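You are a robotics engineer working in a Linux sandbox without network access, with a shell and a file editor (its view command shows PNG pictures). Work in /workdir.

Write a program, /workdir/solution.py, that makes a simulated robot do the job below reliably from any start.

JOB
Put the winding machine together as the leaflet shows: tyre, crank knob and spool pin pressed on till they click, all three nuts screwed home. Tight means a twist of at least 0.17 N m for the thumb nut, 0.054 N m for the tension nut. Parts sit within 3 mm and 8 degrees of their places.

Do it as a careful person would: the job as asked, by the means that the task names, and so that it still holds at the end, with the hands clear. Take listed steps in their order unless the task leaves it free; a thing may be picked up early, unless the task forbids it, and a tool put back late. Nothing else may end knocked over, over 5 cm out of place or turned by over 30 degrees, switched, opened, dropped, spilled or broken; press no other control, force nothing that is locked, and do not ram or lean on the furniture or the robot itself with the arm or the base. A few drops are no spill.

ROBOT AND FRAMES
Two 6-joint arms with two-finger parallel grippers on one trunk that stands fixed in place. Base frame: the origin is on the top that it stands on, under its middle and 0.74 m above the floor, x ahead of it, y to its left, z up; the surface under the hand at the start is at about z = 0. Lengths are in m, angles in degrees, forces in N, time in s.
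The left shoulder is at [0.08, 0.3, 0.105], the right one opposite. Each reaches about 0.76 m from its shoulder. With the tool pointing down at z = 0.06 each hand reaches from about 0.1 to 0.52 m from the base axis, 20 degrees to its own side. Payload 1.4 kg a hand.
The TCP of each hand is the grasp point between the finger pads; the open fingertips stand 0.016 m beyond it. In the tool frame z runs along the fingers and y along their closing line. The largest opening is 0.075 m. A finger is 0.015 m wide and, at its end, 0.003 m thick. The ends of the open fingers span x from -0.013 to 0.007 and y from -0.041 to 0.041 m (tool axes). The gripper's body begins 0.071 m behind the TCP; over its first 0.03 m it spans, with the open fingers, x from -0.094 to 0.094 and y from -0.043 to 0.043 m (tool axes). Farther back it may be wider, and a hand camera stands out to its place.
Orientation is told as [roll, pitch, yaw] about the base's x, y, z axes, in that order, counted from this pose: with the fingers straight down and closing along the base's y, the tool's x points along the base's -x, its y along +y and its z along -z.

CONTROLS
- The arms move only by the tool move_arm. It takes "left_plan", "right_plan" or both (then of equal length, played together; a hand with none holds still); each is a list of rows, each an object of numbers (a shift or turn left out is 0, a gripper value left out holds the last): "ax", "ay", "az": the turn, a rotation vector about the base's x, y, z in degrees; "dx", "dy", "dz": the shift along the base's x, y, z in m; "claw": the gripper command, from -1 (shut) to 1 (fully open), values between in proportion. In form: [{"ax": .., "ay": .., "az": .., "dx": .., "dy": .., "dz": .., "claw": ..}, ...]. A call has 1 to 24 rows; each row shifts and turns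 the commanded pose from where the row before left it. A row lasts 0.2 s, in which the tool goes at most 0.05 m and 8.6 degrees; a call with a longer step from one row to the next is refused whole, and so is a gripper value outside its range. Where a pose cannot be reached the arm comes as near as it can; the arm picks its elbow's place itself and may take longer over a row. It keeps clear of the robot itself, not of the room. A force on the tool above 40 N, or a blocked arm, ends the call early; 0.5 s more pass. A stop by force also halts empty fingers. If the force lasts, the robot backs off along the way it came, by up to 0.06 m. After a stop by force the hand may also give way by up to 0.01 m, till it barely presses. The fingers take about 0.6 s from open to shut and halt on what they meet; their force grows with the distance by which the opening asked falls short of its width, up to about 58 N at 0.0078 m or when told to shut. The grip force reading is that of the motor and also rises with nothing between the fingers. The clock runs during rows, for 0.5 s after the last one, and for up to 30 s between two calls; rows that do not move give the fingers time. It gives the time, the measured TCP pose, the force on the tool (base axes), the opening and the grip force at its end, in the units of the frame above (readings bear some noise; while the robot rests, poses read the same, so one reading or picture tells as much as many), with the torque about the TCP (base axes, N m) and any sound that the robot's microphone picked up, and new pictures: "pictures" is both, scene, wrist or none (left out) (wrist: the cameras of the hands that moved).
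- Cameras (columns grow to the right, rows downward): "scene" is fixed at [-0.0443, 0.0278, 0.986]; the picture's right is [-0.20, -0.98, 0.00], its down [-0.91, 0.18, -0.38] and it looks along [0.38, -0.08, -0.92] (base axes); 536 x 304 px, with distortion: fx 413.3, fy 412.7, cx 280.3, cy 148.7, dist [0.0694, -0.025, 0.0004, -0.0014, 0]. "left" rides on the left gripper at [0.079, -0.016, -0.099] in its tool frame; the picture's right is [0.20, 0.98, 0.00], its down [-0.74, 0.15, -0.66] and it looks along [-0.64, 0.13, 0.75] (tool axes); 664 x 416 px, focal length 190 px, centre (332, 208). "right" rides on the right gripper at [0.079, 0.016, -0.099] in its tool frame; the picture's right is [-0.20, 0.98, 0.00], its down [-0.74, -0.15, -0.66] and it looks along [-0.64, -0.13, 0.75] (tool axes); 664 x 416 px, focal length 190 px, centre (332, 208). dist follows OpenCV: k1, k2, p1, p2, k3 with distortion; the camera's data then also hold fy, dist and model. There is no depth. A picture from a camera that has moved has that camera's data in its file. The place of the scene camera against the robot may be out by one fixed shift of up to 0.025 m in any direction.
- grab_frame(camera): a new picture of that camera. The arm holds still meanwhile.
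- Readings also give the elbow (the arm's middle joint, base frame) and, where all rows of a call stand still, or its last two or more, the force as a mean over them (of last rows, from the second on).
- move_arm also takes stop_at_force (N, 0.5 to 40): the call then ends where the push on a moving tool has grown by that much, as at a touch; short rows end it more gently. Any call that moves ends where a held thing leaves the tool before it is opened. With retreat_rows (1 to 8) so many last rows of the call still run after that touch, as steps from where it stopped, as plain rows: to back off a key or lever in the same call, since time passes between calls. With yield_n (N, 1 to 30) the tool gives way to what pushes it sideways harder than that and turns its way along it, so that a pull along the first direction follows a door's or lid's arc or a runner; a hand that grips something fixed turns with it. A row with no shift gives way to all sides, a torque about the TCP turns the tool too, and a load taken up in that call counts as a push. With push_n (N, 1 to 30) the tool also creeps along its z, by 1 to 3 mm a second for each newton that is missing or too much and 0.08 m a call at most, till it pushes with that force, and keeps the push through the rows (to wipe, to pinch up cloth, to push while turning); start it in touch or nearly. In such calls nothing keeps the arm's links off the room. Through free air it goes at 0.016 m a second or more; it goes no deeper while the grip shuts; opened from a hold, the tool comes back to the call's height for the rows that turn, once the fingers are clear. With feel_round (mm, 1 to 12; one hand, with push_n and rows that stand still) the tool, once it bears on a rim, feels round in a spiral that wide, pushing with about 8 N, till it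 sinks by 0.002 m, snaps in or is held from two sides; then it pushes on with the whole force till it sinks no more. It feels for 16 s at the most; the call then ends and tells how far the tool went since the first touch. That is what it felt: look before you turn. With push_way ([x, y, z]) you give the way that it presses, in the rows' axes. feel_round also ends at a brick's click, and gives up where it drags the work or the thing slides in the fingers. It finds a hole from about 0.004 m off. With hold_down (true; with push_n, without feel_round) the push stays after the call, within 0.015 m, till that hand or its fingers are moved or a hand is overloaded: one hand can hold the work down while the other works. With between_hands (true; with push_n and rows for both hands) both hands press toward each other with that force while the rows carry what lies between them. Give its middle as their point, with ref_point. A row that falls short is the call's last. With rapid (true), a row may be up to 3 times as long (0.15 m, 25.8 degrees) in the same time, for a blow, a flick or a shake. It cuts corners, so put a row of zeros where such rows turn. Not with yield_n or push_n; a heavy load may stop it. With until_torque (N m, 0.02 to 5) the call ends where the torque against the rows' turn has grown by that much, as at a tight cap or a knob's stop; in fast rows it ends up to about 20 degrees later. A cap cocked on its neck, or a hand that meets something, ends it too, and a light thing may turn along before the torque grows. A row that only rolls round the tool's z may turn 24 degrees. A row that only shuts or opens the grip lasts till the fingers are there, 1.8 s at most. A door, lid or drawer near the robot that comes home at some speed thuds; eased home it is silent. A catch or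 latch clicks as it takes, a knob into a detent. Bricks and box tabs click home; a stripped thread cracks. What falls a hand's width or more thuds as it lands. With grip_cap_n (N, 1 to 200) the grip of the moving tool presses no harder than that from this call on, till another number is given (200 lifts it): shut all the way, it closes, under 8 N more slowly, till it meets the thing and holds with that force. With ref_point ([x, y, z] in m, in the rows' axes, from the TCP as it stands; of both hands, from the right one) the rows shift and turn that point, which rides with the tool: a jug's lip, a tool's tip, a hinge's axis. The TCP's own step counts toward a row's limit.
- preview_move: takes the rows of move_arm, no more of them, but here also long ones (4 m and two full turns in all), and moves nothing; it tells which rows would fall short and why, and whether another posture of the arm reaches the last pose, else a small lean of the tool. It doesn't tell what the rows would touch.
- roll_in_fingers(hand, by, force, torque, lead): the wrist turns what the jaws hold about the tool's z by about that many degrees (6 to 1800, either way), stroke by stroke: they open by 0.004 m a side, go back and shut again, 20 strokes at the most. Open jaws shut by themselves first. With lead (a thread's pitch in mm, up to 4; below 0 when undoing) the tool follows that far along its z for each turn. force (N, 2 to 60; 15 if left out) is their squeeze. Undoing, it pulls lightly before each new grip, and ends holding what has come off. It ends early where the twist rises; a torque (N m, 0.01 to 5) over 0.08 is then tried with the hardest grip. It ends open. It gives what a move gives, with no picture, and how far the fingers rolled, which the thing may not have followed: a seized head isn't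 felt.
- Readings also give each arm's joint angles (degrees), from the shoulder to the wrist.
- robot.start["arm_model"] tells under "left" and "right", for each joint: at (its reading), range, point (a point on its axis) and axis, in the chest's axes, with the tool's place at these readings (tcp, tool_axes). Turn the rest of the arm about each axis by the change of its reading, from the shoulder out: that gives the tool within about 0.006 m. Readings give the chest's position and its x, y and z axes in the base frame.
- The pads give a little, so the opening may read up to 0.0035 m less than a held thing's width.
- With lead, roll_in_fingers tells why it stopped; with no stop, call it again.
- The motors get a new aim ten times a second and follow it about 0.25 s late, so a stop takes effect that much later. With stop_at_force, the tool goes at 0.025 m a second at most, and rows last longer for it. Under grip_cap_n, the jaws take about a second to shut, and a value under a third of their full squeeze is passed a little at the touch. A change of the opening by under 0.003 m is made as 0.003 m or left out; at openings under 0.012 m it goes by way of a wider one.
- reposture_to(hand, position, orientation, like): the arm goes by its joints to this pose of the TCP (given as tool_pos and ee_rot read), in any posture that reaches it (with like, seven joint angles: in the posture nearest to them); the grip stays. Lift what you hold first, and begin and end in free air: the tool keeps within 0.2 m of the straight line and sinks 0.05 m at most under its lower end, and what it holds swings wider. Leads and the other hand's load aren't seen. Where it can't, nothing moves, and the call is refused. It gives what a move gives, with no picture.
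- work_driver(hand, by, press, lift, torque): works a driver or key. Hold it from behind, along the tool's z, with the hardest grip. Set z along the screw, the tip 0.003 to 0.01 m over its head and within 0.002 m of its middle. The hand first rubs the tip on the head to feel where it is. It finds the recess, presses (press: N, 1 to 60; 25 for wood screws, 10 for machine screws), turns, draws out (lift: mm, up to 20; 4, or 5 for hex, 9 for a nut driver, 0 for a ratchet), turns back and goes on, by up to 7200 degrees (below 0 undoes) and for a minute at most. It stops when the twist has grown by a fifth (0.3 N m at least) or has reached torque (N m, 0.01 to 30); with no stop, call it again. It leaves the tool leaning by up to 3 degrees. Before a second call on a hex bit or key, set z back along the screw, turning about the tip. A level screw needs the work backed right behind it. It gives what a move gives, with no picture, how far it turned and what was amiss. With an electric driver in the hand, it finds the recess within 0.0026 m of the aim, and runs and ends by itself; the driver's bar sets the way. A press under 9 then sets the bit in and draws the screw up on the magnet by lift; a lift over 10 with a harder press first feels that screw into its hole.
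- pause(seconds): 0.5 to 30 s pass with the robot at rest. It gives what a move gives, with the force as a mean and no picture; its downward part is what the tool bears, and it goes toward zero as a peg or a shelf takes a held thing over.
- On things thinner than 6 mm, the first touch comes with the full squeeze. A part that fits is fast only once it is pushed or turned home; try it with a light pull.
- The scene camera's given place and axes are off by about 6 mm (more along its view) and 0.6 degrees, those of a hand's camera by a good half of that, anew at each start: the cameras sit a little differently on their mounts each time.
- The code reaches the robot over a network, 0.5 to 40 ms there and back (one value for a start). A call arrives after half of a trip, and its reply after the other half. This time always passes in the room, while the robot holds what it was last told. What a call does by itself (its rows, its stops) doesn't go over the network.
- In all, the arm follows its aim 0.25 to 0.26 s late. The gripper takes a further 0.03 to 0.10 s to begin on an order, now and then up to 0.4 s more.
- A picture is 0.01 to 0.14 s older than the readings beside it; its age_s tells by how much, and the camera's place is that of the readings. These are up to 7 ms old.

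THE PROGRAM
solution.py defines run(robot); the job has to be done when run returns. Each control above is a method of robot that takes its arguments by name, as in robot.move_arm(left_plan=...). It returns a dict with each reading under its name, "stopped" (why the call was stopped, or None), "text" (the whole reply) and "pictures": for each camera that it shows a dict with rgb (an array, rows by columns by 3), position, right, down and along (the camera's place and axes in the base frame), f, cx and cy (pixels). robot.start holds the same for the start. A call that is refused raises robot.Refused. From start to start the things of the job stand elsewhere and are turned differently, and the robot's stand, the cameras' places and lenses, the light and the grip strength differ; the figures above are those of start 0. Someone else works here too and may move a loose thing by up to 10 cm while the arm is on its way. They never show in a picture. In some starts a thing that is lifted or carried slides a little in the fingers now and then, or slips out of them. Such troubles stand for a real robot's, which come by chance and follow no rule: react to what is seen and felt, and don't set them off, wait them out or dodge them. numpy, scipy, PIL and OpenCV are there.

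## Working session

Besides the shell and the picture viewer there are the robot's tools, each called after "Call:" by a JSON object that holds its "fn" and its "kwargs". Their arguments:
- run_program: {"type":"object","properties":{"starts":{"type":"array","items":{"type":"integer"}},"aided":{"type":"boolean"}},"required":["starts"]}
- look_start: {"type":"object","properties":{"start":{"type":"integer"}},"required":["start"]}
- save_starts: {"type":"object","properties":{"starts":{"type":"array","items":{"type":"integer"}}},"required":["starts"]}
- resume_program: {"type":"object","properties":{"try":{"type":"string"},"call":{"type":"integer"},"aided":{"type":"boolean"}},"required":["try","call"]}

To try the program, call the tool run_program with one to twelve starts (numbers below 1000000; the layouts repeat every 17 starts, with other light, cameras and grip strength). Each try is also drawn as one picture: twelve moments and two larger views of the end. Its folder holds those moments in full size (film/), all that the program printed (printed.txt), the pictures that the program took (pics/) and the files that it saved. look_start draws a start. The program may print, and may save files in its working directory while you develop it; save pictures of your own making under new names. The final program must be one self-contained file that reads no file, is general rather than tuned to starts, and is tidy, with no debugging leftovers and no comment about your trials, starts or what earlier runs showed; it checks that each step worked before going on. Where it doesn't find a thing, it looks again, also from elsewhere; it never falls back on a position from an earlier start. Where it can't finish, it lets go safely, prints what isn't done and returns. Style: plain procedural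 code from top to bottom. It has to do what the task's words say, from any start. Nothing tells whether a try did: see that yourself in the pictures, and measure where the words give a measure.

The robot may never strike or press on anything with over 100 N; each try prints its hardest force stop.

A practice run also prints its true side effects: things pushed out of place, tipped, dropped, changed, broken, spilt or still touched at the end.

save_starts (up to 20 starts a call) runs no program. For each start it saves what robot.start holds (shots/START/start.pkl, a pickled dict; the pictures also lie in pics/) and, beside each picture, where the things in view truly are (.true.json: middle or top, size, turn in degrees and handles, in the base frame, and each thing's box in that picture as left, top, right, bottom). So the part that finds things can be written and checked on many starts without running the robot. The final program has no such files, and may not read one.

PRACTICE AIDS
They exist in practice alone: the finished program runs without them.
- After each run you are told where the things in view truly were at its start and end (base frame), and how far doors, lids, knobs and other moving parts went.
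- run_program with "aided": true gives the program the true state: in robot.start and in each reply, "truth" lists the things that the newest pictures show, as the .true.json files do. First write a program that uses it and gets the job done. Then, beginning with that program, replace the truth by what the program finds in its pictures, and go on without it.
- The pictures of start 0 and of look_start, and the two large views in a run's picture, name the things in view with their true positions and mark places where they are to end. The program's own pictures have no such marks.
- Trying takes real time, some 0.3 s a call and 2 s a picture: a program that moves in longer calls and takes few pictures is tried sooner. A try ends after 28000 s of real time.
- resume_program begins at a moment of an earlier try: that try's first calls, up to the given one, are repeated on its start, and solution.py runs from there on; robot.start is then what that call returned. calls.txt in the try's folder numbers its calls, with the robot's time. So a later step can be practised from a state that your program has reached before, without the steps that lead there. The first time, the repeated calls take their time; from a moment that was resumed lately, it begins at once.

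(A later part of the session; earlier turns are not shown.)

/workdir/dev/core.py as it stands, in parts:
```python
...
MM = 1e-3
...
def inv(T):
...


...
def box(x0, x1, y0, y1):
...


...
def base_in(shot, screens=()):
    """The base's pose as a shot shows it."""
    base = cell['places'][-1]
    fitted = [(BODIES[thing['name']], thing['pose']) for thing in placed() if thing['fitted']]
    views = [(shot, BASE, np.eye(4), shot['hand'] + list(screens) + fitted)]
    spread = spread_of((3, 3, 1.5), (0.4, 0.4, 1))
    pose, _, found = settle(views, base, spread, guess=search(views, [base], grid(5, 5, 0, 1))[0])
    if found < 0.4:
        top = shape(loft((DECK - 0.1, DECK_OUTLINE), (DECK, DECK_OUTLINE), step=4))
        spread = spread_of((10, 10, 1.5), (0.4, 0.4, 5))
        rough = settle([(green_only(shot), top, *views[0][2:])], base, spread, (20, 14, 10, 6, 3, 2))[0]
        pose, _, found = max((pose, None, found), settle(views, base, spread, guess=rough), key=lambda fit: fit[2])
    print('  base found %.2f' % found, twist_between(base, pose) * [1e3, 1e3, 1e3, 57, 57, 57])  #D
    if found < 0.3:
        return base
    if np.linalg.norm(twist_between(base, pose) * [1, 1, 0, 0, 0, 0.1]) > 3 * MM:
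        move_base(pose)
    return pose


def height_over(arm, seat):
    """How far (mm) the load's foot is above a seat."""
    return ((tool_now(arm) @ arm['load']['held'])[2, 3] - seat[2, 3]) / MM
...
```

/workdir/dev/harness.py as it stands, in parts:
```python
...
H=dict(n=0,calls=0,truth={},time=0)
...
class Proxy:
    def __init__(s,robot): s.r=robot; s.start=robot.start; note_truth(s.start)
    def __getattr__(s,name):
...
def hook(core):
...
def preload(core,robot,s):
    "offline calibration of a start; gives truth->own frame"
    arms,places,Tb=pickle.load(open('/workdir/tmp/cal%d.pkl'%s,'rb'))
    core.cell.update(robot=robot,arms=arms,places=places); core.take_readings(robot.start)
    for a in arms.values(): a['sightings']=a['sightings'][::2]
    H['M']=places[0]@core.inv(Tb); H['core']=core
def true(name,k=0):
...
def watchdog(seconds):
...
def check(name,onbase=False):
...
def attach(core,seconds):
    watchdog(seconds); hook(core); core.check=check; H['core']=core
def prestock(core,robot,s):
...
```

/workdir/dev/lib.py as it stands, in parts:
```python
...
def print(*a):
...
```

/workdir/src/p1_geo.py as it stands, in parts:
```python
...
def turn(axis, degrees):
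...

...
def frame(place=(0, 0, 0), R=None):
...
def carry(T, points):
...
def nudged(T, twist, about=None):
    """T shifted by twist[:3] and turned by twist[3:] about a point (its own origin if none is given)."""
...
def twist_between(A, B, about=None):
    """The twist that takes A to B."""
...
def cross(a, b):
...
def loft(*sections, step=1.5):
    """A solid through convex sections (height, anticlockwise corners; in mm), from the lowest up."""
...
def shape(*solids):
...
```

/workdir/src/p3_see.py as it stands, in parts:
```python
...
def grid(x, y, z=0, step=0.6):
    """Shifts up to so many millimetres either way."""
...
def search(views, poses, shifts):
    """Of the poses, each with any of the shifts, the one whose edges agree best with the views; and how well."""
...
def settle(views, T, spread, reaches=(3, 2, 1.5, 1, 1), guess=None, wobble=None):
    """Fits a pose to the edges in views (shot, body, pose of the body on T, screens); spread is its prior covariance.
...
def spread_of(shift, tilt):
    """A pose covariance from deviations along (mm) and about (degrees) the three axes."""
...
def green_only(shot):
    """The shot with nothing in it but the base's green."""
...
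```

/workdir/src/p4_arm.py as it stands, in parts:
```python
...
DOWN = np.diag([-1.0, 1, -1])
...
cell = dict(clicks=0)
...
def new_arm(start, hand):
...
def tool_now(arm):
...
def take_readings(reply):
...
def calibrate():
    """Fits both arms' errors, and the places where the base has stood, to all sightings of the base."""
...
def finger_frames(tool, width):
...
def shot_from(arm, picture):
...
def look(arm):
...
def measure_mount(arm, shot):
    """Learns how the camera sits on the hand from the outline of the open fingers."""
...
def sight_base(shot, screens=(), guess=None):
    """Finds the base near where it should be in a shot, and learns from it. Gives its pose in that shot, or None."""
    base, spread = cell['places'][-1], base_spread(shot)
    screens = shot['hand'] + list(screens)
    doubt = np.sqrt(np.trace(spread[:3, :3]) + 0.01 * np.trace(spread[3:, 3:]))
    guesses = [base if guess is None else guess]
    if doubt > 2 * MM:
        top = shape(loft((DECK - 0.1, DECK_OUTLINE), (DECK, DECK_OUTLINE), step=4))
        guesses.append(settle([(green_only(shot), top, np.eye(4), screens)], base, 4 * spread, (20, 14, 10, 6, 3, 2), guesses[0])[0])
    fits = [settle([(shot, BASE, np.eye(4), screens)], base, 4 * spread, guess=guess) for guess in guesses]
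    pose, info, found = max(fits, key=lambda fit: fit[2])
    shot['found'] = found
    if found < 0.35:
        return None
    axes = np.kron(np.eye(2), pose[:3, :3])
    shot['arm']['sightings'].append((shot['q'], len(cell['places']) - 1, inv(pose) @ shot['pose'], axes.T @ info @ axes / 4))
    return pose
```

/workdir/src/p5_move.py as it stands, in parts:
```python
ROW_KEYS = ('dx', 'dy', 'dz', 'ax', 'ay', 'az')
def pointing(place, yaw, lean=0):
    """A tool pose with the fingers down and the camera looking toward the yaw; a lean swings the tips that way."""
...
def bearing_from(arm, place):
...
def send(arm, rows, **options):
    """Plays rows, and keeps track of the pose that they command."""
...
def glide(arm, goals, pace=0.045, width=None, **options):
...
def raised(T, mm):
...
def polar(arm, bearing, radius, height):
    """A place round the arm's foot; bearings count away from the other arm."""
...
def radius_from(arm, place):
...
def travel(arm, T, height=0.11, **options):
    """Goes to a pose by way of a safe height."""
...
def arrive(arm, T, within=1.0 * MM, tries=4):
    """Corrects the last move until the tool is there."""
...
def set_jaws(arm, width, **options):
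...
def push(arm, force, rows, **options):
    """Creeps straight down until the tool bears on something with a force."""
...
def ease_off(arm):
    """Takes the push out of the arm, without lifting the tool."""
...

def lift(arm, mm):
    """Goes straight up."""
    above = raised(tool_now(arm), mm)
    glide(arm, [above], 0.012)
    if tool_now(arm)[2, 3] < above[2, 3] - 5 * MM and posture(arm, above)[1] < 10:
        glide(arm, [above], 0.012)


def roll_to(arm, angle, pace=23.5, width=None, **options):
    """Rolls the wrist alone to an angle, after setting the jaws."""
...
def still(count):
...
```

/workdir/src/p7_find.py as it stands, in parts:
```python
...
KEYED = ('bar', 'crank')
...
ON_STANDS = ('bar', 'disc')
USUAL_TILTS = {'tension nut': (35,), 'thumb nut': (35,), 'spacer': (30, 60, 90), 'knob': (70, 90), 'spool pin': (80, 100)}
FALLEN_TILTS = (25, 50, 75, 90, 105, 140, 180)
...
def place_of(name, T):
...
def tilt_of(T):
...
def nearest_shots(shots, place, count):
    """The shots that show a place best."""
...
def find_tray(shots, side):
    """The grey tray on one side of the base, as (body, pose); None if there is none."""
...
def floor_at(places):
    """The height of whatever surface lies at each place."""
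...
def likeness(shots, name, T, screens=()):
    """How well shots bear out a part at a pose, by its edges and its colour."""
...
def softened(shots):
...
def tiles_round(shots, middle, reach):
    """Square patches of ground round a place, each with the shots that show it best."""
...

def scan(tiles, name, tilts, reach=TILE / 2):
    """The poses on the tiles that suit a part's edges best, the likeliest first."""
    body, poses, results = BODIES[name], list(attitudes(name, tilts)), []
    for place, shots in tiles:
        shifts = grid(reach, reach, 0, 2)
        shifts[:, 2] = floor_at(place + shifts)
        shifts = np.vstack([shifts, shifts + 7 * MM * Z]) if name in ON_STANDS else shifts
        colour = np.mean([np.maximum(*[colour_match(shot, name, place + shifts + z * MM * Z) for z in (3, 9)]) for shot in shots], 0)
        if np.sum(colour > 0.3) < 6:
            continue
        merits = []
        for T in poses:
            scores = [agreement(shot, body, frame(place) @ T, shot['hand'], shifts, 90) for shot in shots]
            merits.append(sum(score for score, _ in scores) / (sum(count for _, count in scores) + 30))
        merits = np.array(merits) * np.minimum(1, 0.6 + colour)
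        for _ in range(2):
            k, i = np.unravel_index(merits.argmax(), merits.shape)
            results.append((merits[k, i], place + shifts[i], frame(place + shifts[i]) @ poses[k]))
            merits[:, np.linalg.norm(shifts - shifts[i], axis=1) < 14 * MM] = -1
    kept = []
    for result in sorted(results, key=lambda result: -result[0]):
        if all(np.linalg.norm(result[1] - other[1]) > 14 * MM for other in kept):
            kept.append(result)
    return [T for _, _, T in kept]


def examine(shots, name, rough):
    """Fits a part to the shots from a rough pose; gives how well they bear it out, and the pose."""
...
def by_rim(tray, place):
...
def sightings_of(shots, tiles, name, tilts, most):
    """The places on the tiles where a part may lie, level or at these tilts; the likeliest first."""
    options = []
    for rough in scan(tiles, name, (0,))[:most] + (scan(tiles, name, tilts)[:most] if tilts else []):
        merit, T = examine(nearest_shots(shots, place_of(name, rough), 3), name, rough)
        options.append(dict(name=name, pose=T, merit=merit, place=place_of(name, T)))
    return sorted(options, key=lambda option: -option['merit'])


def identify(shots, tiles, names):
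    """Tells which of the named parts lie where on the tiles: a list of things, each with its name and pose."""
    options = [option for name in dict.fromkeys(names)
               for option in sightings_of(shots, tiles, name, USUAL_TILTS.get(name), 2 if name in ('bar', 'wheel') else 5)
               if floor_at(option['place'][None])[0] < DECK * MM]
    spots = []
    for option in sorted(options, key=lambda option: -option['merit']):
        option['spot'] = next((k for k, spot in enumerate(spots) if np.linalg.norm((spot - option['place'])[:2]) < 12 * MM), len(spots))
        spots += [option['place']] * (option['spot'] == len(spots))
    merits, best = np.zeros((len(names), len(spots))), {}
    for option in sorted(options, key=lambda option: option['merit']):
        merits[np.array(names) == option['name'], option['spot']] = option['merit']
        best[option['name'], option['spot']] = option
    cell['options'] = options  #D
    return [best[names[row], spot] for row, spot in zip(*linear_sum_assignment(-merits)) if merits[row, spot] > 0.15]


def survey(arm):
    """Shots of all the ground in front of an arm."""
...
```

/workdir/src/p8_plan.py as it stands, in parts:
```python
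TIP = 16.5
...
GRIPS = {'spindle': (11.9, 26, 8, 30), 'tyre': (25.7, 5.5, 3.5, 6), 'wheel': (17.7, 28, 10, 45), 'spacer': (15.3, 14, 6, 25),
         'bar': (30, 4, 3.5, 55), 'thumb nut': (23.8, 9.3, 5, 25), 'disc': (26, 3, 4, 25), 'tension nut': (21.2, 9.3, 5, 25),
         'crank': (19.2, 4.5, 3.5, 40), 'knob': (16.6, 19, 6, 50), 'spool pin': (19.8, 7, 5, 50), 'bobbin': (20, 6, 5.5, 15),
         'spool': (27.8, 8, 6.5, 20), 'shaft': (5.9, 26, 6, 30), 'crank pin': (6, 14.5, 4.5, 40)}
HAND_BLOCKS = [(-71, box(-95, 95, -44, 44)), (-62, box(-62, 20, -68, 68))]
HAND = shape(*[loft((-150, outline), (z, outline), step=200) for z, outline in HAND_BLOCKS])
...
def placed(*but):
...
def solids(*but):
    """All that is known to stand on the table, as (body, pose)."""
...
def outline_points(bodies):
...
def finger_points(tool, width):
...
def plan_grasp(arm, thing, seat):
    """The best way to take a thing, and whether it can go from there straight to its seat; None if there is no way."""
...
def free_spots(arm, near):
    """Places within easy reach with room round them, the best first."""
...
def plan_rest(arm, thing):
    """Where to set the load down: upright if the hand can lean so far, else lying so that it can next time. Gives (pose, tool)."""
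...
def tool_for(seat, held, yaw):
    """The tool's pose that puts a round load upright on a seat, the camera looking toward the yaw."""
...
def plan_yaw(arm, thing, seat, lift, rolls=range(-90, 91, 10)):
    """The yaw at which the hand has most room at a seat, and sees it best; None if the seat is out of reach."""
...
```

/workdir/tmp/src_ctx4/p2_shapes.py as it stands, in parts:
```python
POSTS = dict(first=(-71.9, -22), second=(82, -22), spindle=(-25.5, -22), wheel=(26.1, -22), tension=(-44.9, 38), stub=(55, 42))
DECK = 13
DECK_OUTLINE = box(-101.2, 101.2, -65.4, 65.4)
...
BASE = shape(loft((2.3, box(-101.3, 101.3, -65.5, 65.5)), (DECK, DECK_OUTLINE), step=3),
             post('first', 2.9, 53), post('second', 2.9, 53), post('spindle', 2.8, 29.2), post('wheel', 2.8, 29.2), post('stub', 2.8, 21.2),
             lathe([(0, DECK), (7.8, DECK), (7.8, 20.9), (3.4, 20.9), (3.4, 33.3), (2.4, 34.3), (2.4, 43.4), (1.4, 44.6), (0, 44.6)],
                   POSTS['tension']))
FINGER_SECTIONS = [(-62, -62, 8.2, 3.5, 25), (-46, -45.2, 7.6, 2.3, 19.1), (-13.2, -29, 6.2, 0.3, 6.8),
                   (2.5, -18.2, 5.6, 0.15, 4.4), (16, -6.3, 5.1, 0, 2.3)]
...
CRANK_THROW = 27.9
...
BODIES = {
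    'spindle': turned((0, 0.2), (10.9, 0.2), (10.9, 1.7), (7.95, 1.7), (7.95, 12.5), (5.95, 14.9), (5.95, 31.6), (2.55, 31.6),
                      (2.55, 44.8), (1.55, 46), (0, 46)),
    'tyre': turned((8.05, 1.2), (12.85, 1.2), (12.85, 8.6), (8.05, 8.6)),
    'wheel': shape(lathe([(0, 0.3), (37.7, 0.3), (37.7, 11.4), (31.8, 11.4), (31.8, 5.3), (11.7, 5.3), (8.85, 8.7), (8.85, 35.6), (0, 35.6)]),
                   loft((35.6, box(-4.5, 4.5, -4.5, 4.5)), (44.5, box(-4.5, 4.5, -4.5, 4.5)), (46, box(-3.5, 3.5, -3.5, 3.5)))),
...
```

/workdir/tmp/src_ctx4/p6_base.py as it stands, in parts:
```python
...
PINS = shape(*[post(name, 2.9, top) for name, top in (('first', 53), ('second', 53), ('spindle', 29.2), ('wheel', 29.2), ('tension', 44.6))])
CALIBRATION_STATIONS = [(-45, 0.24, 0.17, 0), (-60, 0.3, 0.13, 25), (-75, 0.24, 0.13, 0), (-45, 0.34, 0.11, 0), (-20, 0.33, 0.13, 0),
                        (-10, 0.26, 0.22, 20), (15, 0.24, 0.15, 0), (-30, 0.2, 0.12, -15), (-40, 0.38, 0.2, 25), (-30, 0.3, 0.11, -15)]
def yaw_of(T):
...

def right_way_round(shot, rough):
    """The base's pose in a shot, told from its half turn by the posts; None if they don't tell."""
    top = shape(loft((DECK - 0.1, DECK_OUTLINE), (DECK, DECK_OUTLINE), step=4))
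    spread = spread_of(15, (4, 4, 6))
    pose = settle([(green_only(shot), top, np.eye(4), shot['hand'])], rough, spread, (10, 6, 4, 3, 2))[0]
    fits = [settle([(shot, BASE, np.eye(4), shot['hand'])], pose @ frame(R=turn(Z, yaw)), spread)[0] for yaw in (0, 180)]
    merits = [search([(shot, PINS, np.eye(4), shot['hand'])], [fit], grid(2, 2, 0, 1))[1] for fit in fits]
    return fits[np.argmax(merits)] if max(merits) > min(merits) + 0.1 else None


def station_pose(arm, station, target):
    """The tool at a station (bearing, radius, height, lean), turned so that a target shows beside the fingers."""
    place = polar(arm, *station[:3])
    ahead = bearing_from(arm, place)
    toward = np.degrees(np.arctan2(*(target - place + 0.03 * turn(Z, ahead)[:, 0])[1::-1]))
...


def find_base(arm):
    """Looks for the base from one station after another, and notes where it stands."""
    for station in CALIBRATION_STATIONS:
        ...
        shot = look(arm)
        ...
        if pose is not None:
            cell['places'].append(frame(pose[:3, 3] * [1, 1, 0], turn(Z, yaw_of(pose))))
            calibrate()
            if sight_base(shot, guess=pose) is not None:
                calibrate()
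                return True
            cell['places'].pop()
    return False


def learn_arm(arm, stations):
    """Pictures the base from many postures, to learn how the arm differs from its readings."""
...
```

```bash
cd /workdir; python - <<'E'
def sub(path,old,new,count=1):
    s=open(path).read(); assert old in s,(path,old); open(path,'w').write(s.replace(old,new,count))
sub('src/p5_move.py','def lift(arm, mm):\n    """Goes straight up."""\n','def go_up(arm, mm):\n')
p='src/p6_base.py'
s=open(p).read()
a=s.index("def right_way_round"); b=s.index("def station_pose")
s=s[:a]+'''def fitted_bodies():
    return [(BODIES[thing['name']], thing['pose']) for thing in cell['things'] if thing['fitted']]


def move_base(T):
    """Notes that the base, with all that is on it, now stands at T."""
    T = frame(T[:3, 3] * [1, 1, 0], turn(Z, yaw_of(T)))
    for thing in cell['things']:
        if thing['fitted']:
            thing['pose'] = T @ inv(cell['places'][-1]) @ thing['pose']
    cell['places'].append(T)


def right_way_round(shot, rough):
    """The base's pose in a shot, told from its half turn by the posts or else by how it stood before; None if nothing tells."""
    spread = spread_of(15, (4, 4, 6))
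    pose = settle([(green_only(shot), DECK_TOP, np.eye(4), shot['hand'])], rough, spread, (10, 6, 4, 3, 2))[0]
    fits = [settle([(shot, BASE, np.eye(4), shot['hand'])], pose @ frame(R=turn(Z, yaw)), spread)[0] for yaw in (0, 180)]
    merits = [search([(shot, PINS, np.eye(4), shot['hand'])], [fit], grid(2, 2, 0, 1))[1] for fit in fits]
    if max(merits) > min(merits) + 0.1 and not fitted_bodies():
        return fits[np.argmax(merits)]
    return max(fits, key=lambda fit: fit[:3, 0] @ cell['places'][-1][:3, 0]) if cell['places'] else None


'''+s[b:]
s=s.replace('''            cell['places'].append(frame(pose[:3, 3] * [1, 1, 0], turn(Z, yaw_of(pose))))
            calibrate()
            if sight_base(shot, guess=pose) is not None:
                calibrate()
                return True
            cell['places'].pop()
''','''            move_base(pose)
            calibrate()
            if sight_base(shot, fitted_bodies(), pose) is not None:
                calibrate()
                return True
''')
open(p,'w').write(s)
sub('src/p2_shapes.py',"FINGER_SECTIONS =","DECK_TOP = shape(loft((DECK - 0.1, DECK_OUTLINE), (DECK, DECK_OUTLINE), step=4))\nFINGER_SECTIONS =")
sub('src/p4_arm.py',"""        top = shape(loft((DECK - 0.1, DECK_OUTLINE), (DECK, DECK_OUTLINE), step=4))
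        guesses.append(settle([(green_only(shot), top,""","""        guesses.append(settle([(green_only(shot), DECK_TOP,""")
sub('src/p4_arm.py',"    shot['found'] = found\n","    shot['found'] = found  #D\n")
sub('src/p7_find.py',"               if floor_at(option['place'][None])[0] < DECK * MM]","               if floor_at(option['place'][None])[0] < DECK * MM]")
sub('src/p7_find.py',"""    options = []
    for rough in scan(tiles, name, (0,))[:most] + (scan(tiles, name, tilts)[:most] if tilts else []):
""","""    options = []
    for rough in scan(tiles, name, (0,))[:most] + (scan(tiles, name, tilts)[:most] if tilts else []):
""")
sub('src/p7_find.py',"""        if all(np.linalg.norm(result[1] - other[1]) > 14 * MM for other in kept):
""","""        if on_open_table(result[1]) and all(np.linalg.norm(result[1] - other[1]) > 14 * MM for other in kept):
""")
sub('src/p7_find.py',"def scan(tiles,",'''def on_open_table(place):
    """Whether a place lies ahead of the arms' feet and short of the leaflet."""
    back = max((carry(T, body['edges'][:, :3])[:, 0].max() for body, T in cell['trays']), default=0.5)
    return 0.105 < place[0] < back + 0.06


def scan(tiles,''')
E
cat > src/p9_handle.py <<'E'
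NUDGES = [(0, 0), (0, 0), (1.2, 0), (-1.2, 0), (0, 1.2), (0, -1.2), (2.5, 0), (-2.5, 0)]
WIGGLE = [dict(dx=x * MM, dy=y * MM) for x, y in ((2, 0), (-2, 2), (-2, -2), (2, -2), (2, 2), (-2, 2), (-2, -2), (2, -2), (0, 2))] + still(3)


def go(arm, T, **options):
    """Goes to a pose, on the way above all that stands on the table."""
    hang = 0
    for tool in (tool_now(arm), T):
        load = [(BODIES[thing['name']], tool @ thing['held']) for thing in [arm['load']] if thing]
        hang = max(hang, tool[2, 3] - outline_points([(HAND, tool)] + finger_frames(tool, 0.04) + load)[:, 2].min())
    return travel(arm, T, outline_points(solids())[:, 2].max() + 12 * MM + hang, **options)


def use(arm):
    """Takes the other arm out of this one's way."""
    for other in cell['arms'].values():
        if other is not arm and np.linalg.norm(tool_now(other)[:3, 3] - parking(other)[:3, 3]) > 0.02:
            go(other, parking(other))


def parking(arm):
    return pointing(polar(arm, 20, 0.22, 0.16), 20 * arm['side'])


def facing(arm):
    """The yaw toward which the hand's camera looks."""
    return yaw_of(tool_now(arm) @ frame(R=DOWN))


def two_views(arm, place):
    """Shots of a place from two sides."""
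    radius, bearing = radius_from(arm, place), bearing_from(arm, place)
    points = outline_points(solids())
    spot = polar(arm, arm['side'] * bearing, np.clip(radius, 0.18, 0.4), 0)
    spot[2] = max(55 * MM, points[np.linalg.norm((points - spot)[:, :2], axis=1) < 0.075, 2].max(initial=0) + 12 * MM) + TIP * MM
    first = np.sign(arm['q'][5] + 1e-9) * (45 if radius > 0.16 else 70)
    go(arm, pointing(spot, bearing + first), width=0.06)
    shots = [look(arm)]
    glide(arm, [pointing(spot, bearing - first)])
    return shots + [look(arm)]


def rivals(option, thing):
    """The other things that are thought to lie at an option's place."""
    return [other for other in placed(thing) if np.linalg.norm((option['place'] - place_of(other['name'], other['pose']))[:2]) < 11 * MM]


def ranked(options, thing, shots):
    """The options, the best first: not where another thing shows better, and less so where a grasp has failed."""
    kept = []
    for option in options:
        near = nearest_shots(shots, option['place'], 2)
        if not any(other['fitted'] or other['name'] == thing['name'] or examine(near, other['name'], other['pose'])[0] > option['merit']
                   for other in rivals(option, thing)):
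            failures = sum(np.linalg.norm(option['place'] - place) < 10 * MM for place in thing['tried'])
            kept.append(dict(option, merit=option['merit'] * 0.75 ** failures))
    return sorted(kept, key=lambda option: -option['merit'])


def refresh(shots, thing):
    """Refits the tray and the loose things next to a thing."""
    place, soft = place_of(thing['name'], thing['pose']), softened(shots)
    for k, (body, T) in enumerate(cell['trays']):
        if by_rim((body, T), place):
            T = search([(shot, body, np.eye(4), shot['hand']) for shot in soft], [T], grid(8, 8, 0, 1))[0]
            views = [(shot, body, np.eye(4), shot['hand']) for shot in shots]
            cell['trays'][k] = body, settle(views, T, spread_of((1.5, 1.5, 0), (0, 0, 0.5)), (1.5, 1))[0]
    for other in placed(thing):
        if not other['fitted'] and np.linalg.norm(place_of(other['name'], other['pose']) - place) < 0.06:
            T, merit = search([(shot, BODIES[other['name']], np.eye(4), shot['hand']) for shot in soft], [other['pose']], grid(8, 8, 0, 1))
            other['pose'] = T if merit > 0.15 else other['pose']


def close_look(arm, thing, rough, least):
    """Looks for a thing round a rough pose and notes where it lies. Gives the shots, or None if it isn't there."""
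    name = thing['name']
    place = place_of(name, rough)
    shots = two_views(arm, place)
    views = [(shot, BODIES[name], np.eye(4), shot['hand']) for shot in softened(shots)]
    merit, T = examine(shots, name, search(views, [rough], grid(12, 12, 2, 2))[0])
    options = [dict(merit=merit, pose=T, place=place_of(name, T))]
    if merit < 0.6 or tilt_of(T) > 1:
        options += sightings_of(shots, tiles_round(shots, place, (0, 0)), name, FALLEN_TILTS if thing['fell'] else USUAL_TILTS.get(name), 2)
    options = ranked(options, thing, shots)
    print('LOOK', name, [(round(float(o['merit']), 2), (o['place'] * 1e3).round(1), round(tilt_of(o['pose']))) for o in options[:2]], check(name))  #D
    if not options or options[0]['merit'] < least:
        return None
    for other in rivals(options[0], thing):
        other['pose'] = None
    thing['pose'] = options[0]['pose']
    refresh(shots, thing)
    return shots


def seek(arm, thing, shots, tilts):
    """The likeliest poses of a thing on an arm's side of the table, each at another place."""
    name, roughs = thing['name'], []
    options = ranked(sightings_of(shots, tiles_round(shots, np.r_[0.31, 0.22 * arm['side'], 0], (180, 300)), name, tilts, 8), thing, shots)
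    print('SEEK', name, tilts, [(round(float(o['merit']), 2), (o['place'] * 1e3).round()) for o in options[:4]], check(name))  #D
    for option in options:
        fresh = all(np.linalg.norm(option['place'] - place_of(name, rough)) > 25 * MM for rough in roughs)
        roughs += [option['pose']] * int(fresh and option['merit'] > max(0.15, 0.6 * options[0]['merit']))
    return roughs[:3]


def locate(thing):
    """Finds a thing where it was last seen, else on its side of the table, else on the other. Gives (arm, shots), or None."""
    own, other = sorted(cell['arms'].values(), key=lambda arm: arm is not thing['arm'])
    usual = FALLEN_TILTS if thing['fell'] else USUAL_TILTS.get(thing['name'])
    for viewer, tilts, least in ((None, None, 0.3), (own, usual, 0.33), (other, usual, 0.33), (own, FALLEN_TILTS, 0.22)):
        roughs = [] if thing['pose'] is None else [thing['pose']]
        if viewer is not None:
            thing.update(pose=None, fell=tilts == FALLEN_TILTS)
            use(viewer)
            roughs = seek(viewer, thing, survey(viewer), tilts)
        for rough in roughs:
            place = place_of(thing['name'], rough)
            arm = own if radius_from(own, place) < max(0.47, radius_from(other, place)) else other
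            use(arm)
            shots = close_look(arm, thing, rough, least)
            if shots:
                return arm, shots
    return None


def watch_load(arm, shot, shift):
    """Refits how the load sits in the fingers, given how far (mm) it may have shifted; False if it is gone."""
    thing, axes = arm['load'], shot['tool'][:3, :3]
    T, turned = shot['tool'] @ thing['held'], np.kron(np.eye(2), axes)
    views = [(shot, BODIES[thing['name']], np.eye(4), shot['hand'])]
    shifts = np.vstack([grid(4, 0.5, 0, 0.5), grid(0, 0.5, 6, 0.5)] if shift[2] > shift[0] else [grid(4, 1, 0, 0.5)]) @ axes.T
    guess, merit = search(views, [T], shifts)
    if merit < 0.45:
        pads = carry(shot['tool'], 10 * MM * Z)
        tipped, better = search(views, [nudged(T, np.r_[0, 0, 0, np.radians(angle) * axes[:, 1]], pads) for angle in range(-40, 41, 4)], shifts)
        if better > 1.25 * merit:
            T, guess, merit = tipped, tipped, better
    spread = turned @ spread_of(shift, (0.7, 2, 2 if thing['name'] in KEYED else 0.01)) @ turned.T
    T, _, found = settle(views, T, spread, (1.5, 1, 1, 1), guess)
    if found > 0.33:
        thing['held'] = inv(shot['tool']) @ T
    print('  HELD merit %.2f found %.2f' % (merit, found), (inv(shot['tool']) @ T)[:3, 3] * 1e3, 'axis', np.degrees((inv(shot['tool']) @ T)[:2, 2]))  #D
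    return holding(arm)


def holding(arm):
    """Whether the fingers still hold their load; if not, it is to be looked for below them."""
    thing = arm['load']
    if thing and abs(arm['width'] - thing['width']) > 2.5 * MM + 0.1 * thing['width']:
        print('LOST', thing['name'], arm['width'], check(thing['name']))  #D
        thing.update(pose=frame(tool_now(arm)[:3, 3] * [1, 1, 0]), fell=True)
        arm['load'] = None
    return arm['load'] is not None


def pick(arm, thing, way, shots):
    """Takes a thing in the planned way and lifts it; False if that fails."""
    name, (width, _, _, squeeze) = thing['name'], GRIPS[way['grip']]
    body, grip = BODIES[name], inv(way['pose']) @ way['tool']
    tips = finger_points(way['tool'], way['opening'])[:, 2].min()
    hover = np.clip((outline_points([(body, way['pose'])])[:, 2].max() - tips) / MM + 10, 20, 45)
    go(arm, raised(way['tool'], hover), width=max(way['opening'] + 10 * MM, 0.045))
    shots = shots + [look(arm)]
    views = [(shot, body, np.eye(4), shot['hand']) for shot in shots]
    loose = 0.01 if tilt_of(way['pose']) < 1 else 3
    pose = settle(views, way['pose'], spread_of(1.5, (loose, loose, 3 if name in KEYED else loose)), (2, 1.5, 1), wobble=spread_of(0.4, 0.15))[0]
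    pose = settle(views[-1:], pose, spread_of((1.5, 1.5, 0.2), 0.01), (1.5, 1))[0]
    merit = likeness(shots[-1:], name, pose)
    print('PICK', name, 'merit %.2f' % merit, (pose - way['pose'])[:3, 3] * 1e3, {k: round(float(v) * (1e3 if k in ('rise', 'opening') else 1), 1) for k, v in way.items() if k not in ('tool', 'pose', 'grip', 'point')}, 'yaw', round(yaw_of(way['tool'] @ frame(R=DOWN))))  #D
    if merit < 0.12:
        return False
    tool = pose @ grip
    glide(arm, [raised(tool, hover - 6)], width=way['opening'])
    glide(arm, [raised(tool, 4)], 0.012)
    arrive(arm, tool, tries=3)
    miss = twist_between(tool, tool_now(arm))[:3] / MM
    print('  miss', miss)  #D
    if np.linalg.norm(miss) < 4:
        set_jaws(arm, 0, grip_cap_n=squeeze)
    if abs(arm['width'] - width * MM) > 2 * MM + 0.06 * width * MM:
        set_jaws(arm, way['opening'])
        ease_off(arm)
        go_up(arm, 25)
        return False
    held = inv(tool_now(arm)) @ pose
    held[1, 3] -= carry(held, way['point'])[1]
    if name in ON_STANDS and outline_points([(body, pose)])[:, 2].min() > 9.5 * MM:
        cell['stands'].append((body, raised(pose, -6 * (name == 'bar'))))
    thing.update(pose=None, held=held, width=arm['width'], tried=[])
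    arm['load'] = thing
    go_up(arm, 22)
    return holding(arm) and watch_load(arm, look(arm), (2, 0.5, 0.5))


def let_go(arm, gap):
    """Takes the push off the load and opens the fingers by a gap (mm)."""
    thing = arm['load']
    thing['pose'], arm['load'] = tool_now(arm) @ thing['held'], None
    ease_off(arm)
    set_jaws(arm, arm['width'] + gap * MM)


def set_down(arm):
    """Sets the load down on a free spot."""
    thing = arm['load']
    pose, tool = plan_rest(arm, thing) or (None, None)
    print('REST', None if pose is None else (pose[:3, 3] * 1e3, tilt_of(pose), tool[2, :3]))  #D
    if pose is None:
        spot = free_spots(arm, tool_now(arm)[:3, 3])[0]
        tool = pointing(spot + 45 * MM * Z, bearing_from(arm, spot))
    go(arm, raised(tool, 20))
    if holding(arm):
        glide(arm, [raised(tool, 5)], 0.012)
        push(arm, 3, still(18 if pose is None else 7))
        thing['fell'] = pose is None
        let_go(arm, 14)
        go_up(arm, 35)


def fetch(thing, seat):
    """Gets a thing upright into a hand, standing it up or turning it first if need be. Gives the arm, or None."""
    for _ in range(9):
        arm, shots = locate(thing) or (None, None)
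        if arm is None:
            return None
        place, way = place_of(thing['name'], thing['pose']), plan_grasp(arm, thing, seat)
        if way is None or not pick(arm, thing, way, shots):
            print('NOT PICKED', thing['name'], way is None)  #D
            thing['tried'].append(place)
        elif way['direct'] and abs(thing['held'][0, 2]) < 0.12 and radius_from(arm, seat[:3, 3]) < 0.48:
            return arm
        else:
            set_down(arm)
    return None


def base_in(shot, screens=()):
    """The base's pose as a shot shows it; None if it isn't about where it was."""
    base = cell['places'][-1]
    views = [(shot, BASE, np.eye(4), shot['hand'] + list(screens) + fitted_bodies())]
    spread = spread_of((3, 3, 1.5), (0.4, 0.4, 1))
    pose, _, found = settle(views, base, spread, guess=search(views, [base], grid(5, 5, 0, 1))[0])
    if found < 0.45:
        spread = spread_of((10, 10, 1.5), (0.4, 0.4, 5))
        rough = settle([(green_only(shot), DECK_TOP, *views[0][2:])], base, spread, (20, 14, 10, 6, 3, 2))[0]
        pose, _, found = max((pose, None, found), settle(views, base, spread, guess=rough), key=lambda fit: fit[2])
    print('  base found %.2f' % found, twist_between(base, pose) * [1e3, 1e3, 1e3, 57, 57, 57])  #D
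    if found < 0.33:
        return None
    if np.linalg.norm(twist_between(base, pose) * [1, 1, 0, 0, 0, 0.1]) > 3 * MM:
        move_base(pose)
    return pose


def follow_crank(shot, base, knob):
    """Moves the knob's seat to where a shot shows the crank's pin."""
    crank = next(thing for thing in placed() if thing['name'] == 'crank')
    T = base @ inv(cell['places'][-1]) @ crank['pose']
    views = [(shot, BODIES['crank'], np.eye(4), shot['hand'] + [(BODIES['knob'], shot['tool'] @ knob['held'])])]
    T, merit = search(views, [T @ frame(R=turn(Z, yaw)) for yaw in range(-30, 31, 2)], grid(0.6, 0.6, 1.2))
    T, _, found = settle(views, T, spread_of((0.4, 0.4, 0.6), (1, 1, 2)), (1.5, 1, 1))
    print('  crank merit %.2f found %.2f yaw %.1f' % (merit, found, yaw_of(inv(base) @ T)), carry(inv(base) @ T, np.r_[CRANK_THROW, 0, 19] * MM) * 1e3, check('crank', True))  #D
    if found > 0.25:
        crank['pose'] = cell['places'][-1] @ inv(base) @ T
        knob['seat'][:2, 3] = carry(inv(base) @ T, np.r_[CRANK_THROW, 0, 19] * MM)[:2]


def height_over(arm, seat):
    """How far (mm) the load's foot is above a seat."""
    return ((tool_now(arm) @ arm['load']['held'])[2, 3] - seat[2, 3]) / MM


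def work_down(arm, seat, entry, low):
    """Pushes the load down from over its post's top (mm over the seat) to below a height, wiggling or pressing it where it sticks."""
    push(arm, 5, still((entry - low) / 2.2 + 8))
    if holding(arm) and arm['load']['name'] in PRESS_FITS:
        clicks = cell['clicks']
        for force, options in ((22, {}), (28, dict(feel_round=3))):
            if holding(arm) and cell['clicks'] == clicks:
                push(arm, force, still(12), **options)
                print('  PRESS', force, height_over(arm, seat), cell['clicks'] - clicks)  #D
    elif holding(arm) and low < height_over(arm, seat) < entry - 3.5:
        print('  wiggle at', height_over(arm, seat))  #D
        push(arm, 6, WIGGLE)
    return holding(arm) and height_over(arm, seat) < low


def lower_on(arm, entry, low):
    """Brings the load over its seat, and down its post from one height over that seat (mm) to below another.

    Gives the seat as last seen, or None."""
    thing, yaw = arm['load'], None
    name = thing['name']

    def aim():
        return seat @ inv(thing['held']) if name in KEYED else tool_for(seat, thing['held'], yaw)

    for attempt, nudge in enumerate(NUDGES):
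        if yaw is None:
            seat = cell['places'][-1] @ thing['seat']
            yaw = 0 if name in KEYED else plan_yaw(arm, thing, seat, entry + 3)
            if yaw is None:
                return None
            go(arm, raised(aim(), entry + 11))
        if not holding(arm):
            return None
        arrive(arm, raised(aim(), entry + 4), 2.5 * MM, 2)
        shot = look(arm)
        if not watch_load(arm, shot, (1.5, 0.4, 0.7) if attempt else (0.7, 0.4, 1.5)) or abs(thing['held'][0, 2]) > 0.15:
            return None
        base = base_in(shot, [(BODIES[name], shot['tool'] @ thing['held'])])
        if base is None:
            yaw = None
            if not find_base(arm):
                return None
            continue
        if name == 'knob':
            follow_crank(shot, base, thing)
        seat = frame((base @ thing['seat'])[:3, 3], turn(Z, yaw_of(base @ thing['seat'])))
        goal = aim() @ frame(np.r_[nudge, 0] * MM)
        arrive(arm, raised(goal, entry + 3), 0.8 * MM, 5)
        print('TRY', name, nudge, 'start', twist_between(raised(goal, entry + 3), tool_now(arm)) * [1e3, 1e3, 1e3, 57, 57, 57])  #D
        down = work_down(arm, seat, entry, low)
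        if not holding(arm):
            return None
        print('  pushed to %.1f (want < %.1f of %.1f)' % (height_over(arm, seat), low, entry), twist_between(goal, tool_now(arm)) * [1e3, 1e3, 1e3, 57, 57, 57])  #D
        if down and height_over(arm, seat) > (2 if name in TWISTS else -7):
            return seat
        height = height_over(arm, seat)
        ease_off(arm)
        go_up(arm, entry + 7 - height)
    return None


def height_seen(arm, thing):
    """Looks how far (mm) above its seat a thing sits on the base, and notes its pose; None if it isn't there."""
    body, thing['pose'] = BODIES[thing['name']], cell['places'][-1] @ thing['seat']
    for attempt in range(3):
        if attempt:
            go(arm, pointing(thing['pose'][:3, 3] * [1, 1, 0] + 0.115 * Z, bearing_from(arm, thing['pose'][:3, 3]) + 100 * attempt - 150), width=0.06)
        shot = look(arm)
        base = base_in(shot, [(body, cell['places'][-1] @ thing['seat'])])
        if base is not None:
            seat = base @ thing['seat']
            poses = [seat @ frame(R=turn(Z, yaw)) for yaw in (range(-16, 17, 2) if thing['name'] == 'crank' else [0])]
            T, merit = search([(shot, body, np.eye(4), shot['hand'] + fitted_bodies())], poses, grid(0.8, 0.8, 9, 0.4) + 6 * MM * Z)
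            print('SEEN', thing['name'], 'merit %.2f' % merit, (T - seat)[:3, 3] * 1e3, check(thing['name'], True))  #D
            if merit > 0.2:
                thing['pose'] = cell['places'][-1] @ inv(base) @ T
                return (T - seat)[2, 3] / MM
    return None
E
cat > src/pa_job.py <<'E'
PARTS = {'left': ['spindle', 'tyre', 'disc', 'disc', 'tension nut', 'knob', 'spool pin', 'bobbin', 'spool'],
         'right': ['wheel', 'spacer', 'spacer', 'bar', 'thumb nut', 'thumb nut', 'crank']}
KNOB_POST = POSTS['wheel'][0] + CRANK_THROW, POSTS['wheel'][1]
BAR_MIDDLE = np.mean([POSTS['first'], POSTS['second']], 0)
# In the leaflet's order: the part, its place on the base, the heights (mm) of its seat and of the top of its post,
# and how near (mm) to its seat it has to get before it is let go, pressed or turned.
STEPS = [('spindle', POSTS['spindle'], 13.6, 29.2, 4), ('tyre', POSTS['spindle'], 15.6, 60, 14), ('wheel', POSTS['wheel'], 13.6, 29.2, 3),
         ('spacer', POSTS['first'], 13.6, 53, 5), ('spacer', POSTS['second'], 13.6, 53, 5), ('bar', BAR_MIDDLE, 33.6, 60, 3),
         ('thumb nut', POSTS['first'], 41.6, 53, 8.8), ('thumb nut', POSTS['second'], 41.6, 53, 8.8),
         ('disc', POSTS['tension'], 21.6, 44.6, 4), ('disc', POSTS['tension'], 27.6, 44.6, 4), ('tension nut', POSTS['tension'], 33.6, 44.6, 8.6),
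         ('crank', POSTS['wheel'], 49.6, 60, 3), ('knob', KNOB_POST, 58.6, 68.6, 4), ('spool pin', POSTS['stub'], 13.6, 21.2, 3.5),
         ('bobbin', POSTS['spindle'], 45.6, 60, 4), ('spool', POSTS['stub'], 25.6, 70.6, 6)]
# For pressing a part from above: the opening of the fingers, and the height (mm) over its foot at which they bear on it.
PRESS_SPOTS = {'tyre': (17.5, 10), 'knob': (0, 27.4), 'spool pin': (11, 11.7)}
STROKE = 110
FOOT_SPREAD = 0.095


def reach_to_spare(T):
    """By how much (m) the arms outreach the worst of the seats, with the base at T."""
    spare = []
    for name, post, _, entry, _ in STEPS:
        place = carry(T, np.r_[post, 0] * MM)
        height = entry + 5 + GRIPS[name][1] - GRIPS[name][2] + TIP
        arm = cell['arms']['left' if name in PARTS['left'] else 'right']
        spare += [np.interp(height, (30, 80, 100, 120), (0.46, 0.43, 0.4, 0.37)) - radius_from(arm, place), np.linalg.norm(place) - 0.14]
    return min(spare)


def dragged(base, post, way):
    """The poses that the base goes through as one of its posts is dragged some way."""
    poses = [base]
    for _ in range(6):
        lever = cross(Z, poses[-1][:3, :3] @ np.r_[post, 0] * MM) / FOOT_SPREAD
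        pull = way / 6 - lever * (lever @ way / 6) / (1 + lever @ lever)
        poses.append(nudged(poses[-1], np.r_[pull, 0, 0, lever @ pull / FOOT_SPREAD]))
    return poses


def plan_drag(base):
    """The short, free drag that best brings all seats within reach, as (post, way); None if none helps."""
    points = outline_points(solids()[1:])[::2]
    drags = [(POSTS[name], way) for name in ('first', 'second', 'spindle', 'wheel') for way in grid(165, 120, 0, 15) if way[0] < 0.05]
    paths = [dragged(base, *drag) for drag in drags]
    gains = np.array([min(reach_to_spare(path[-1]), 0.025) - reach_to_spare(base) for path in paths])
    costs = [np.linalg.norm(twist_between(base, path[-1]) * [0.5, 1, 0, 0, 0, 0.06]) / 8 for path in paths]
    for k in np.argsort(costs - gains):
        gaps = [(abs(carry(inv(pose), points)[:, :2]) - np.array(DECK_OUTLINE[2]) * MM).max(1).min() for pose in paths[k]]
        ends = np.array([carry(paths[k][end], np.r_[drags[k][0], 0] * MM) for end in (0, -1)])
        in_reach = min(radius_from(arm, ends).max() for arm in cell['arms'].values()) < 0.44 and np.linalg.norm(ends[1]) > 0.17
        if gains[k] > 5 * MM and in_reach and min(gaps) >= min(gaps[0] - MM, 14 * MM):
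            print('DRAG', drags[k][0], drags[k][1] * 1e3, twist_between(base, paths[k][-1]) * [1e3, 1e3, 1e3, 57, 57, 57], 'spare', reach_to_spare(base) * 1e3, reach_to_spare(paths[k][-1]) * 1e3, min(gaps) * 1e3)  #D
            return drags[k]
    return None


def drag_base(post, way):
    """Takes the base by a post and drags that post some way."""
    base, spot = cell['places'][-1], np.r_[post, DECK + 4 + TIP] * MM
    path, start = dragged(base, post, way), carry(base, spot)
    arm = min(cell['arms'].values(), key=lambda arm: radius_from(arm, np.array([start, start + way])).max())
    yaw = bearing_from(arm, start)
    use(arm)
    go(arm, raised(pointing(start, yaw), 45), width=0.035)
    seen = base_in(look(arm))
    if seen is not None:
        glide(arm, [raised(pointing(carry(seen, spot), yaw), 4)], 0.015)
        arrive(arm, pointing(carry(seen, spot), yaw), 1.5 * MM)
        set_jaws(arm, 0, grip_cap_n=200)
        lag, goal = twist_between(arm['reading'], arm['aim']), tool_now(arm)[:3, 3] + way
        for _ in range(5):
            left = (goal - tool_now(arm)[:3, 3]) * [1, 1, 0]
            if np.linalg.norm(left) < 4 * MM or not 3 * MM < arm['width'] < 8 * MM:
                break
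            count = int(np.linalg.norm(left) / (8 * MM)) + 1
            send(arm, [dict(dx=left[0] / count, dy=left[1] / count)] * count)
        # The soft arm trails its command by centimetres: take that back before letting go.
        back = (lag - twist_between(arm['reading'], arm['aim']))[:3]
        send(arm, [dict(zip(ROW_KEYS, (back / 6).tolist()))] * 6)
        set_jaws(arm, 0.035)
        go_up(arm, 50)
        move_base(path[-1])
    found = find_base(arm)
    print('SLID', twist_between(path[-1], cell['places'][-1]) * [1e3, 1e3, 1e3, 57, 57, 57], reach_to_spare(cell['places'][-1]) * 1e3)  #D
    learn_arm(arm, CALIBRATION_STATIONS[1:3])
    return found


def settle_base():
    """Slides the base to where both arms reach their seats; False if it is lost from sight."""
    for _ in range(4):
        drag = plan_drag(cell['places'][-1]) if reach_to_spare(cell['places'][-1]) < 15 * MM else None
        if drag is None:
            break
        if not drag_base(*drag):
            return False
    return True


def press_on_top(arm, seat, name):
    """Presses a part down with the fingertips, harder till it clicks."""
    (opening, top), clicks = PRESS_SPOTS[name], cell['clicks']
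    above = pointing(seat[:3, 3] + (top + 9 + TIP) * MM * Z, facing(arm))
    glide(arm, [above], 0.012)
    arrive(arm, above, 2 * MM)
    set_jaws(arm, opening * MM, grip_cap_n=10)
    arrive(arm, above)
    for force in (5, 22, 30):
        if cell['clicks'] == clicks:
            push(arm, force, still(10))
            print('  PRESS', force, (tool_now(arm)[2, 3] - seat[2, 3]) / MM - TIP - top, cell['clicks'] - clicks)  #D
    ease_off(arm)
    go_up(arm, 8)
    set_jaws(arm, 0.035)


def screw_home(arm, seat, name):
    """Turns a nut down its thread in quick, light strokes and then in a slow, firm one; True once it takes its twist."""
    (width, height, bite, _), (twist, squeeze) = GRIPS[name], TWISTS[name]
    place, seated = seat[:3, 3] + (height - bite + TIP + 1) * MM * Z, False
    for _ in range(24):
        roll_to(arm, STROKE, width=(width + 8) * MM)
        arrive(arm, pointing(place, facing(arm)), 2 * MM, 2)
        set_jaws(arm, 0, grip_cap_n=squeeze if seated else 12)
        if abs(arm['width'] - width * MM) > 2.5 * MM:
            break
        if not seated:
            seated = bool(roll_to(arm, -STROKE, until_torque=0.07)['stopped'])
        elif roll_to(arm, STROKE - 70, 3, until_torque=twist)['stopped']:
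            over_tighten(arm, name)  #D
            set_jaws(arm, (width + 8) * MM)
            return True
        else:
            seated = False
    set_jaws(arm, (width + 8) * MM)
    return False


def seat_again(arm, seat, thing):
    """Takes a loose part where it has stuck and wiggles it down."""
    opening = arm['width']
    glide(arm, [raised(tool_for(seat, thing['held'], facing(arm)), (thing['pose'] - seat)[2, 3] / MM + 2)], 0.012)
    set_jaws(arm, 0, grip_cap_n=GRIPS[thing['name']][3])
    push(arm, 8, WIGGLE)
    ease_off(arm)
    set_jaws(arm, opening)


def square_yaw(arm):
    """How the wheel's square stands on the base, in degrees."""
    wheel = next(other for other in placed() if other['name'] == 'wheel')
    square = shape(loft((35.6, box(-4.5, 4.5, -4.5, 4.5)), (44.5, box(-4.5, 4.5, -4.5, 4.5)), (46, box(-3.5, 3.5, -3.5, 3.5)), step=0.8))
    yaws, merits = np.arange(-45, 45, 3), 0
    use(arm)
    for shot in two_views(arm, wheel['pose'][:3, 3]):
        base = base_in(shot)
        axis = (cell['places'][-1] if base is None else base) @ wheel['seat']
        merits += np.array([search([(shot, square, np.eye(4), shot['hand'])], [axis @ frame(R=turn(Z, yaw))], grid(1.2, 1.2, 0.4, 0.4))[1] for yaw in yaws])
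    print('SQUARE', yaws[merits.argmax()], merits.max(), merits.min(), check('wheel', True))  #D
    return yaws[merits.argmax()]


def install(thing, post, height, top, low):
    """Fetches a thing and fits it to the base; True once it is fast and seen to sit there."""
    name = thing['name']
    for _ in range(4):
        yaw = square_yaw(thing['arm']) if name == 'crank' else 0
        thing['seat'] = frame(np.r_[post, height] * MM, turn(Z, yaw))
        arm = fetch(thing, cell['places'][-1] @ thing['seat'])
        if arm is None:
            return False
        clicks = cell['clicks']
        seat = lower_on(arm, top - height, low)
        if seat is None:
            if arm['load']:
                set_down(arm)
            continue
        if name == 'crank':
            ease_off(arm)
            glide(arm, [nudged(tool_now(arm), np.r_[0, 0, 0, 0, 0, -np.radians(yaw)], seat[:3, 3])])
            thing['seat'][:3, :3] = np.eye(3)
        if name in TWISTS:
            ease_off(arm)
            roll_to(arm, -STROKE, until_torque=0.07)
        let_go(arm, 8)
        for attempt in range(3):
            if name in PRESS_SPOTS and cell['clicks'] == clicks:
                press_on_top(arm, seat, name)
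            elif attempt and name not in TWISTS:
                seat_again(arm, seat, thing)
            fast = screw_home(arm, seat, name) if name in TWISTS else name not in PRESS_SPOTS or cell['clicks'] > clicks
            go_up(arm, 22)
            above = height_seen(arm, thing)
            if above is None and not (fast and (name in TWISTS or name in PRESS_SPOTS)):
                break
            if fast and (above or 0) < 2.2:
                thing['fitted'] = True
                return True
        else:
            return False
        thing['fell'] = True
    return False


def new_thing(name, arm, pose):
    return dict(name=name, arm=arm, pose=pose, fitted=False, fell=False, tried=[])


def take_stock(arm):
    """Finds the tray and the parts on an arm's side."""
    use(arm)
    shots, names = survey(arm), list(PARTS[arm['hand']])
    tray = find_tray(shots, arm['side'])
    cell['trays'] += [tray] if tray else []
    middle = np.r_[0.3, tray[1][1, 3] if tray else 0.25 * arm['side'], 0]
    print('TRAY', None if tray is None else (tray[1][:3, 3] * 1e3, yaw_of(tray[1]), tray[0]['edges'][:, :2].max(0) * 1e3))  #D
    for option in identify(shots, tiles_round(shots, middle, (180, 180)), names):
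        cell['things'].append(new_thing(option['name'], arm, option['pose']))
        names.remove(option['name'])
        print('STOCK', option['name'], round(option['merit'], 2), (option['place'] * 1e3).round(), round(tilt_of(option['pose'])))  #D
    cell['things'] += [new_thing(name, arm, None) for name in names]


def get_ready():
    """Learns the arms, and finds the base and the parts; False if the base isn't found."""
    arms = list(cell['arms'].values())
    for arm in arms:
        measure_mount(arm, shot_from(arm, cell['robot'].start['pictures'][arm['hand']]))
    for arm in arms:
        found = find_base(arm)
        travel(arm, parking(arm))
        if found:
            break
    else:
        return False
    for arm in arms:
        use(arm)
        learn_arm(arm, CALIBRATION_STATIONS)
    for arm in arms[::-1]:
        take_stock(arm)
    return True


def assemble(steps):
    """Fits the parts in order, taking each step off the list once it is done."""
    while steps:
        name, *seat = steps[0]
        loose = [thing for thing in cell['things'] if thing['name'] == name and not thing['fitted']]
        print('=====', name, clock())  #D
        if not install(min(loose, key=lambda thing: thing['pose'] is None), *seat):
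            return
        steps.pop(0)


def hands_clear():
    """Sets down what is still held, and parks both arms with open hands."""
    for arm in sorted(cell['arms'].values(), key=lambda arm: -radius_from(arm, tool_now(arm)[:3, 3])):
        if holding(arm):
            set_down(arm)
        ease_off(arm)
        set_jaws(arm, min(arm['width'] + 10 * MM, 0.075))
        travel(arm, parking(arm), 0.125)


def run(robot):
    cv2.setNumThreads(1)
    cell.update(robot=robot, places=[], trays=[], stands=[], things=[], arms={hand: new_arm(robot.start, hand) for hand in PARTS})
    take_readings(robot.start)
    steps = list(STEPS)
    try:
        if get_ready() and settle_base():
            assemble(steps)
    except robot.Refused as refusal:
        print('A move was refused:', refusal)
    hands_clear()
    print('Not done: ' + ', '.join(step[0] for step in steps) if steps else 'The winding machine is together.')
E
python - <<'E'
def sub(path,old,new,count=1):
    s=open(path).read(); assert old in s,(path,old); open(path,'w').write(s.replace(old,new,count))
sub('/workdir/src/p8_plan.py',"HAND_BLOCKS =","""PRESS_FITS = ('knob', 'spool pin')
# For each nut, the twist (N m) to which it is tightened and the grip (N) for that.
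TWISTS = {'thumb nut': (0.25, 40), 'tension nut': (0.09, 20)}
HAND_BLOCKS =""")
sub('/workdir/dev/harness.py',"    watchdog(seconds); hook(core); core.check=check; H['core']=core","    watchdog(seconds); hook(core); core.check=check; H['core']=core; core.over_tighten=lambda *a: None; t0=time.time()\n    import resource\n    core.clock=lambda: 'sim %.0f real %.0f cpu %.0f rss %.0f'%(H['time'],time.time()-t0,time.process_time(),resource.getrusage(0).ru_maxrss/1e3)")
sub('/workdir/dev/harness.py',"    core.cell.update(robot=robot,arms=arms,places=places); core.take_readings(robot.start)\n    b=truth","    core.cell.update(robot=robot,arms=arms,places=places); core.take_readings(robot.start)\n    for a in arms.values(): a['aim']=a['reading']\n    b=truth")
sub('/workdir/dev/harness.py',"s.r=robot; s.start=robot.start;","s.r=robot; s.Refused=robot.Refused; s.start=robot.start;")
E
python dev/build.py; cat tmp/u1.py; (python tmp/t2.py 0 1 2 3 4 5 6 7 8 > tmp/t2a.txt 2>&1 &) ; /usr/bin/time -v python tmp/t2.py 9 10 11 12 13 14 15 16 2>tmp/time.txt | cut -c1-200; grep "Maximum res" tmp/time.txt; sleep 15; cut -c1-200 tmp/t2a.txt
```

```text
import sys; sys.path.insert(0,'/workdir/dev')
from harness import *
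import core; from core import *
core.check=check
class Fake:
    def preview_move(s,**k): return {}
for s in map(int,sys.argv[1:]):
    f=Fake(); f.start=pickle.load(open('/workdir/shots/%d/start.pkl'%s,'rb')); H['truth']={}; prestock(core,f,s); t0=time.time(); g=plan_base(); print(s,'%.1fs'%(time.time()-t0),end=' '); move_base(g)
    for name,post,h,e,d in STEPS:
      for t in cell['things']:
        if t['name']==name and t['pose'] is not None and 'd' not in t:
            t['d']=1; t0=time.time(); A=t['arm']; w=plan_grasp(A,t,cell['places'][-1]@frame(np.r_[post,h]*MM))
            if w is None: print(name,'NONE t%.0f r%.2f'%(tilt_of(t['pose']),radius_from(A,t['pose'][:3,3])),end=' | '); break
            if not w['direct'] or w['room']<3:
                print(name,'t%.0f l%d room%.1f'%(tilt_of(t['pose']),w['lean'],w['room']),end=' ')
                if not w['direct']:
                    t['held']=inv(w['tool'])@w['pose']; t['pose']=None; A['width']=0.016; r=plan_rest(A,t); print('->',None if r is None else round(tilt_of(r[0])),end=' ')
                print('%.1fs'%(time.time()-t0),end=' | ')
            t['pose']=None; break
    print(flush=True)
0 l 11s  spine 46/19 | tyree 81/27 | discc 51/47 | discc 50/47 | tenst 75/41 | knobb 43/17 T81~89 | spoon 70/31 ?98 | bobbn 69/36 | spool 67/26
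```

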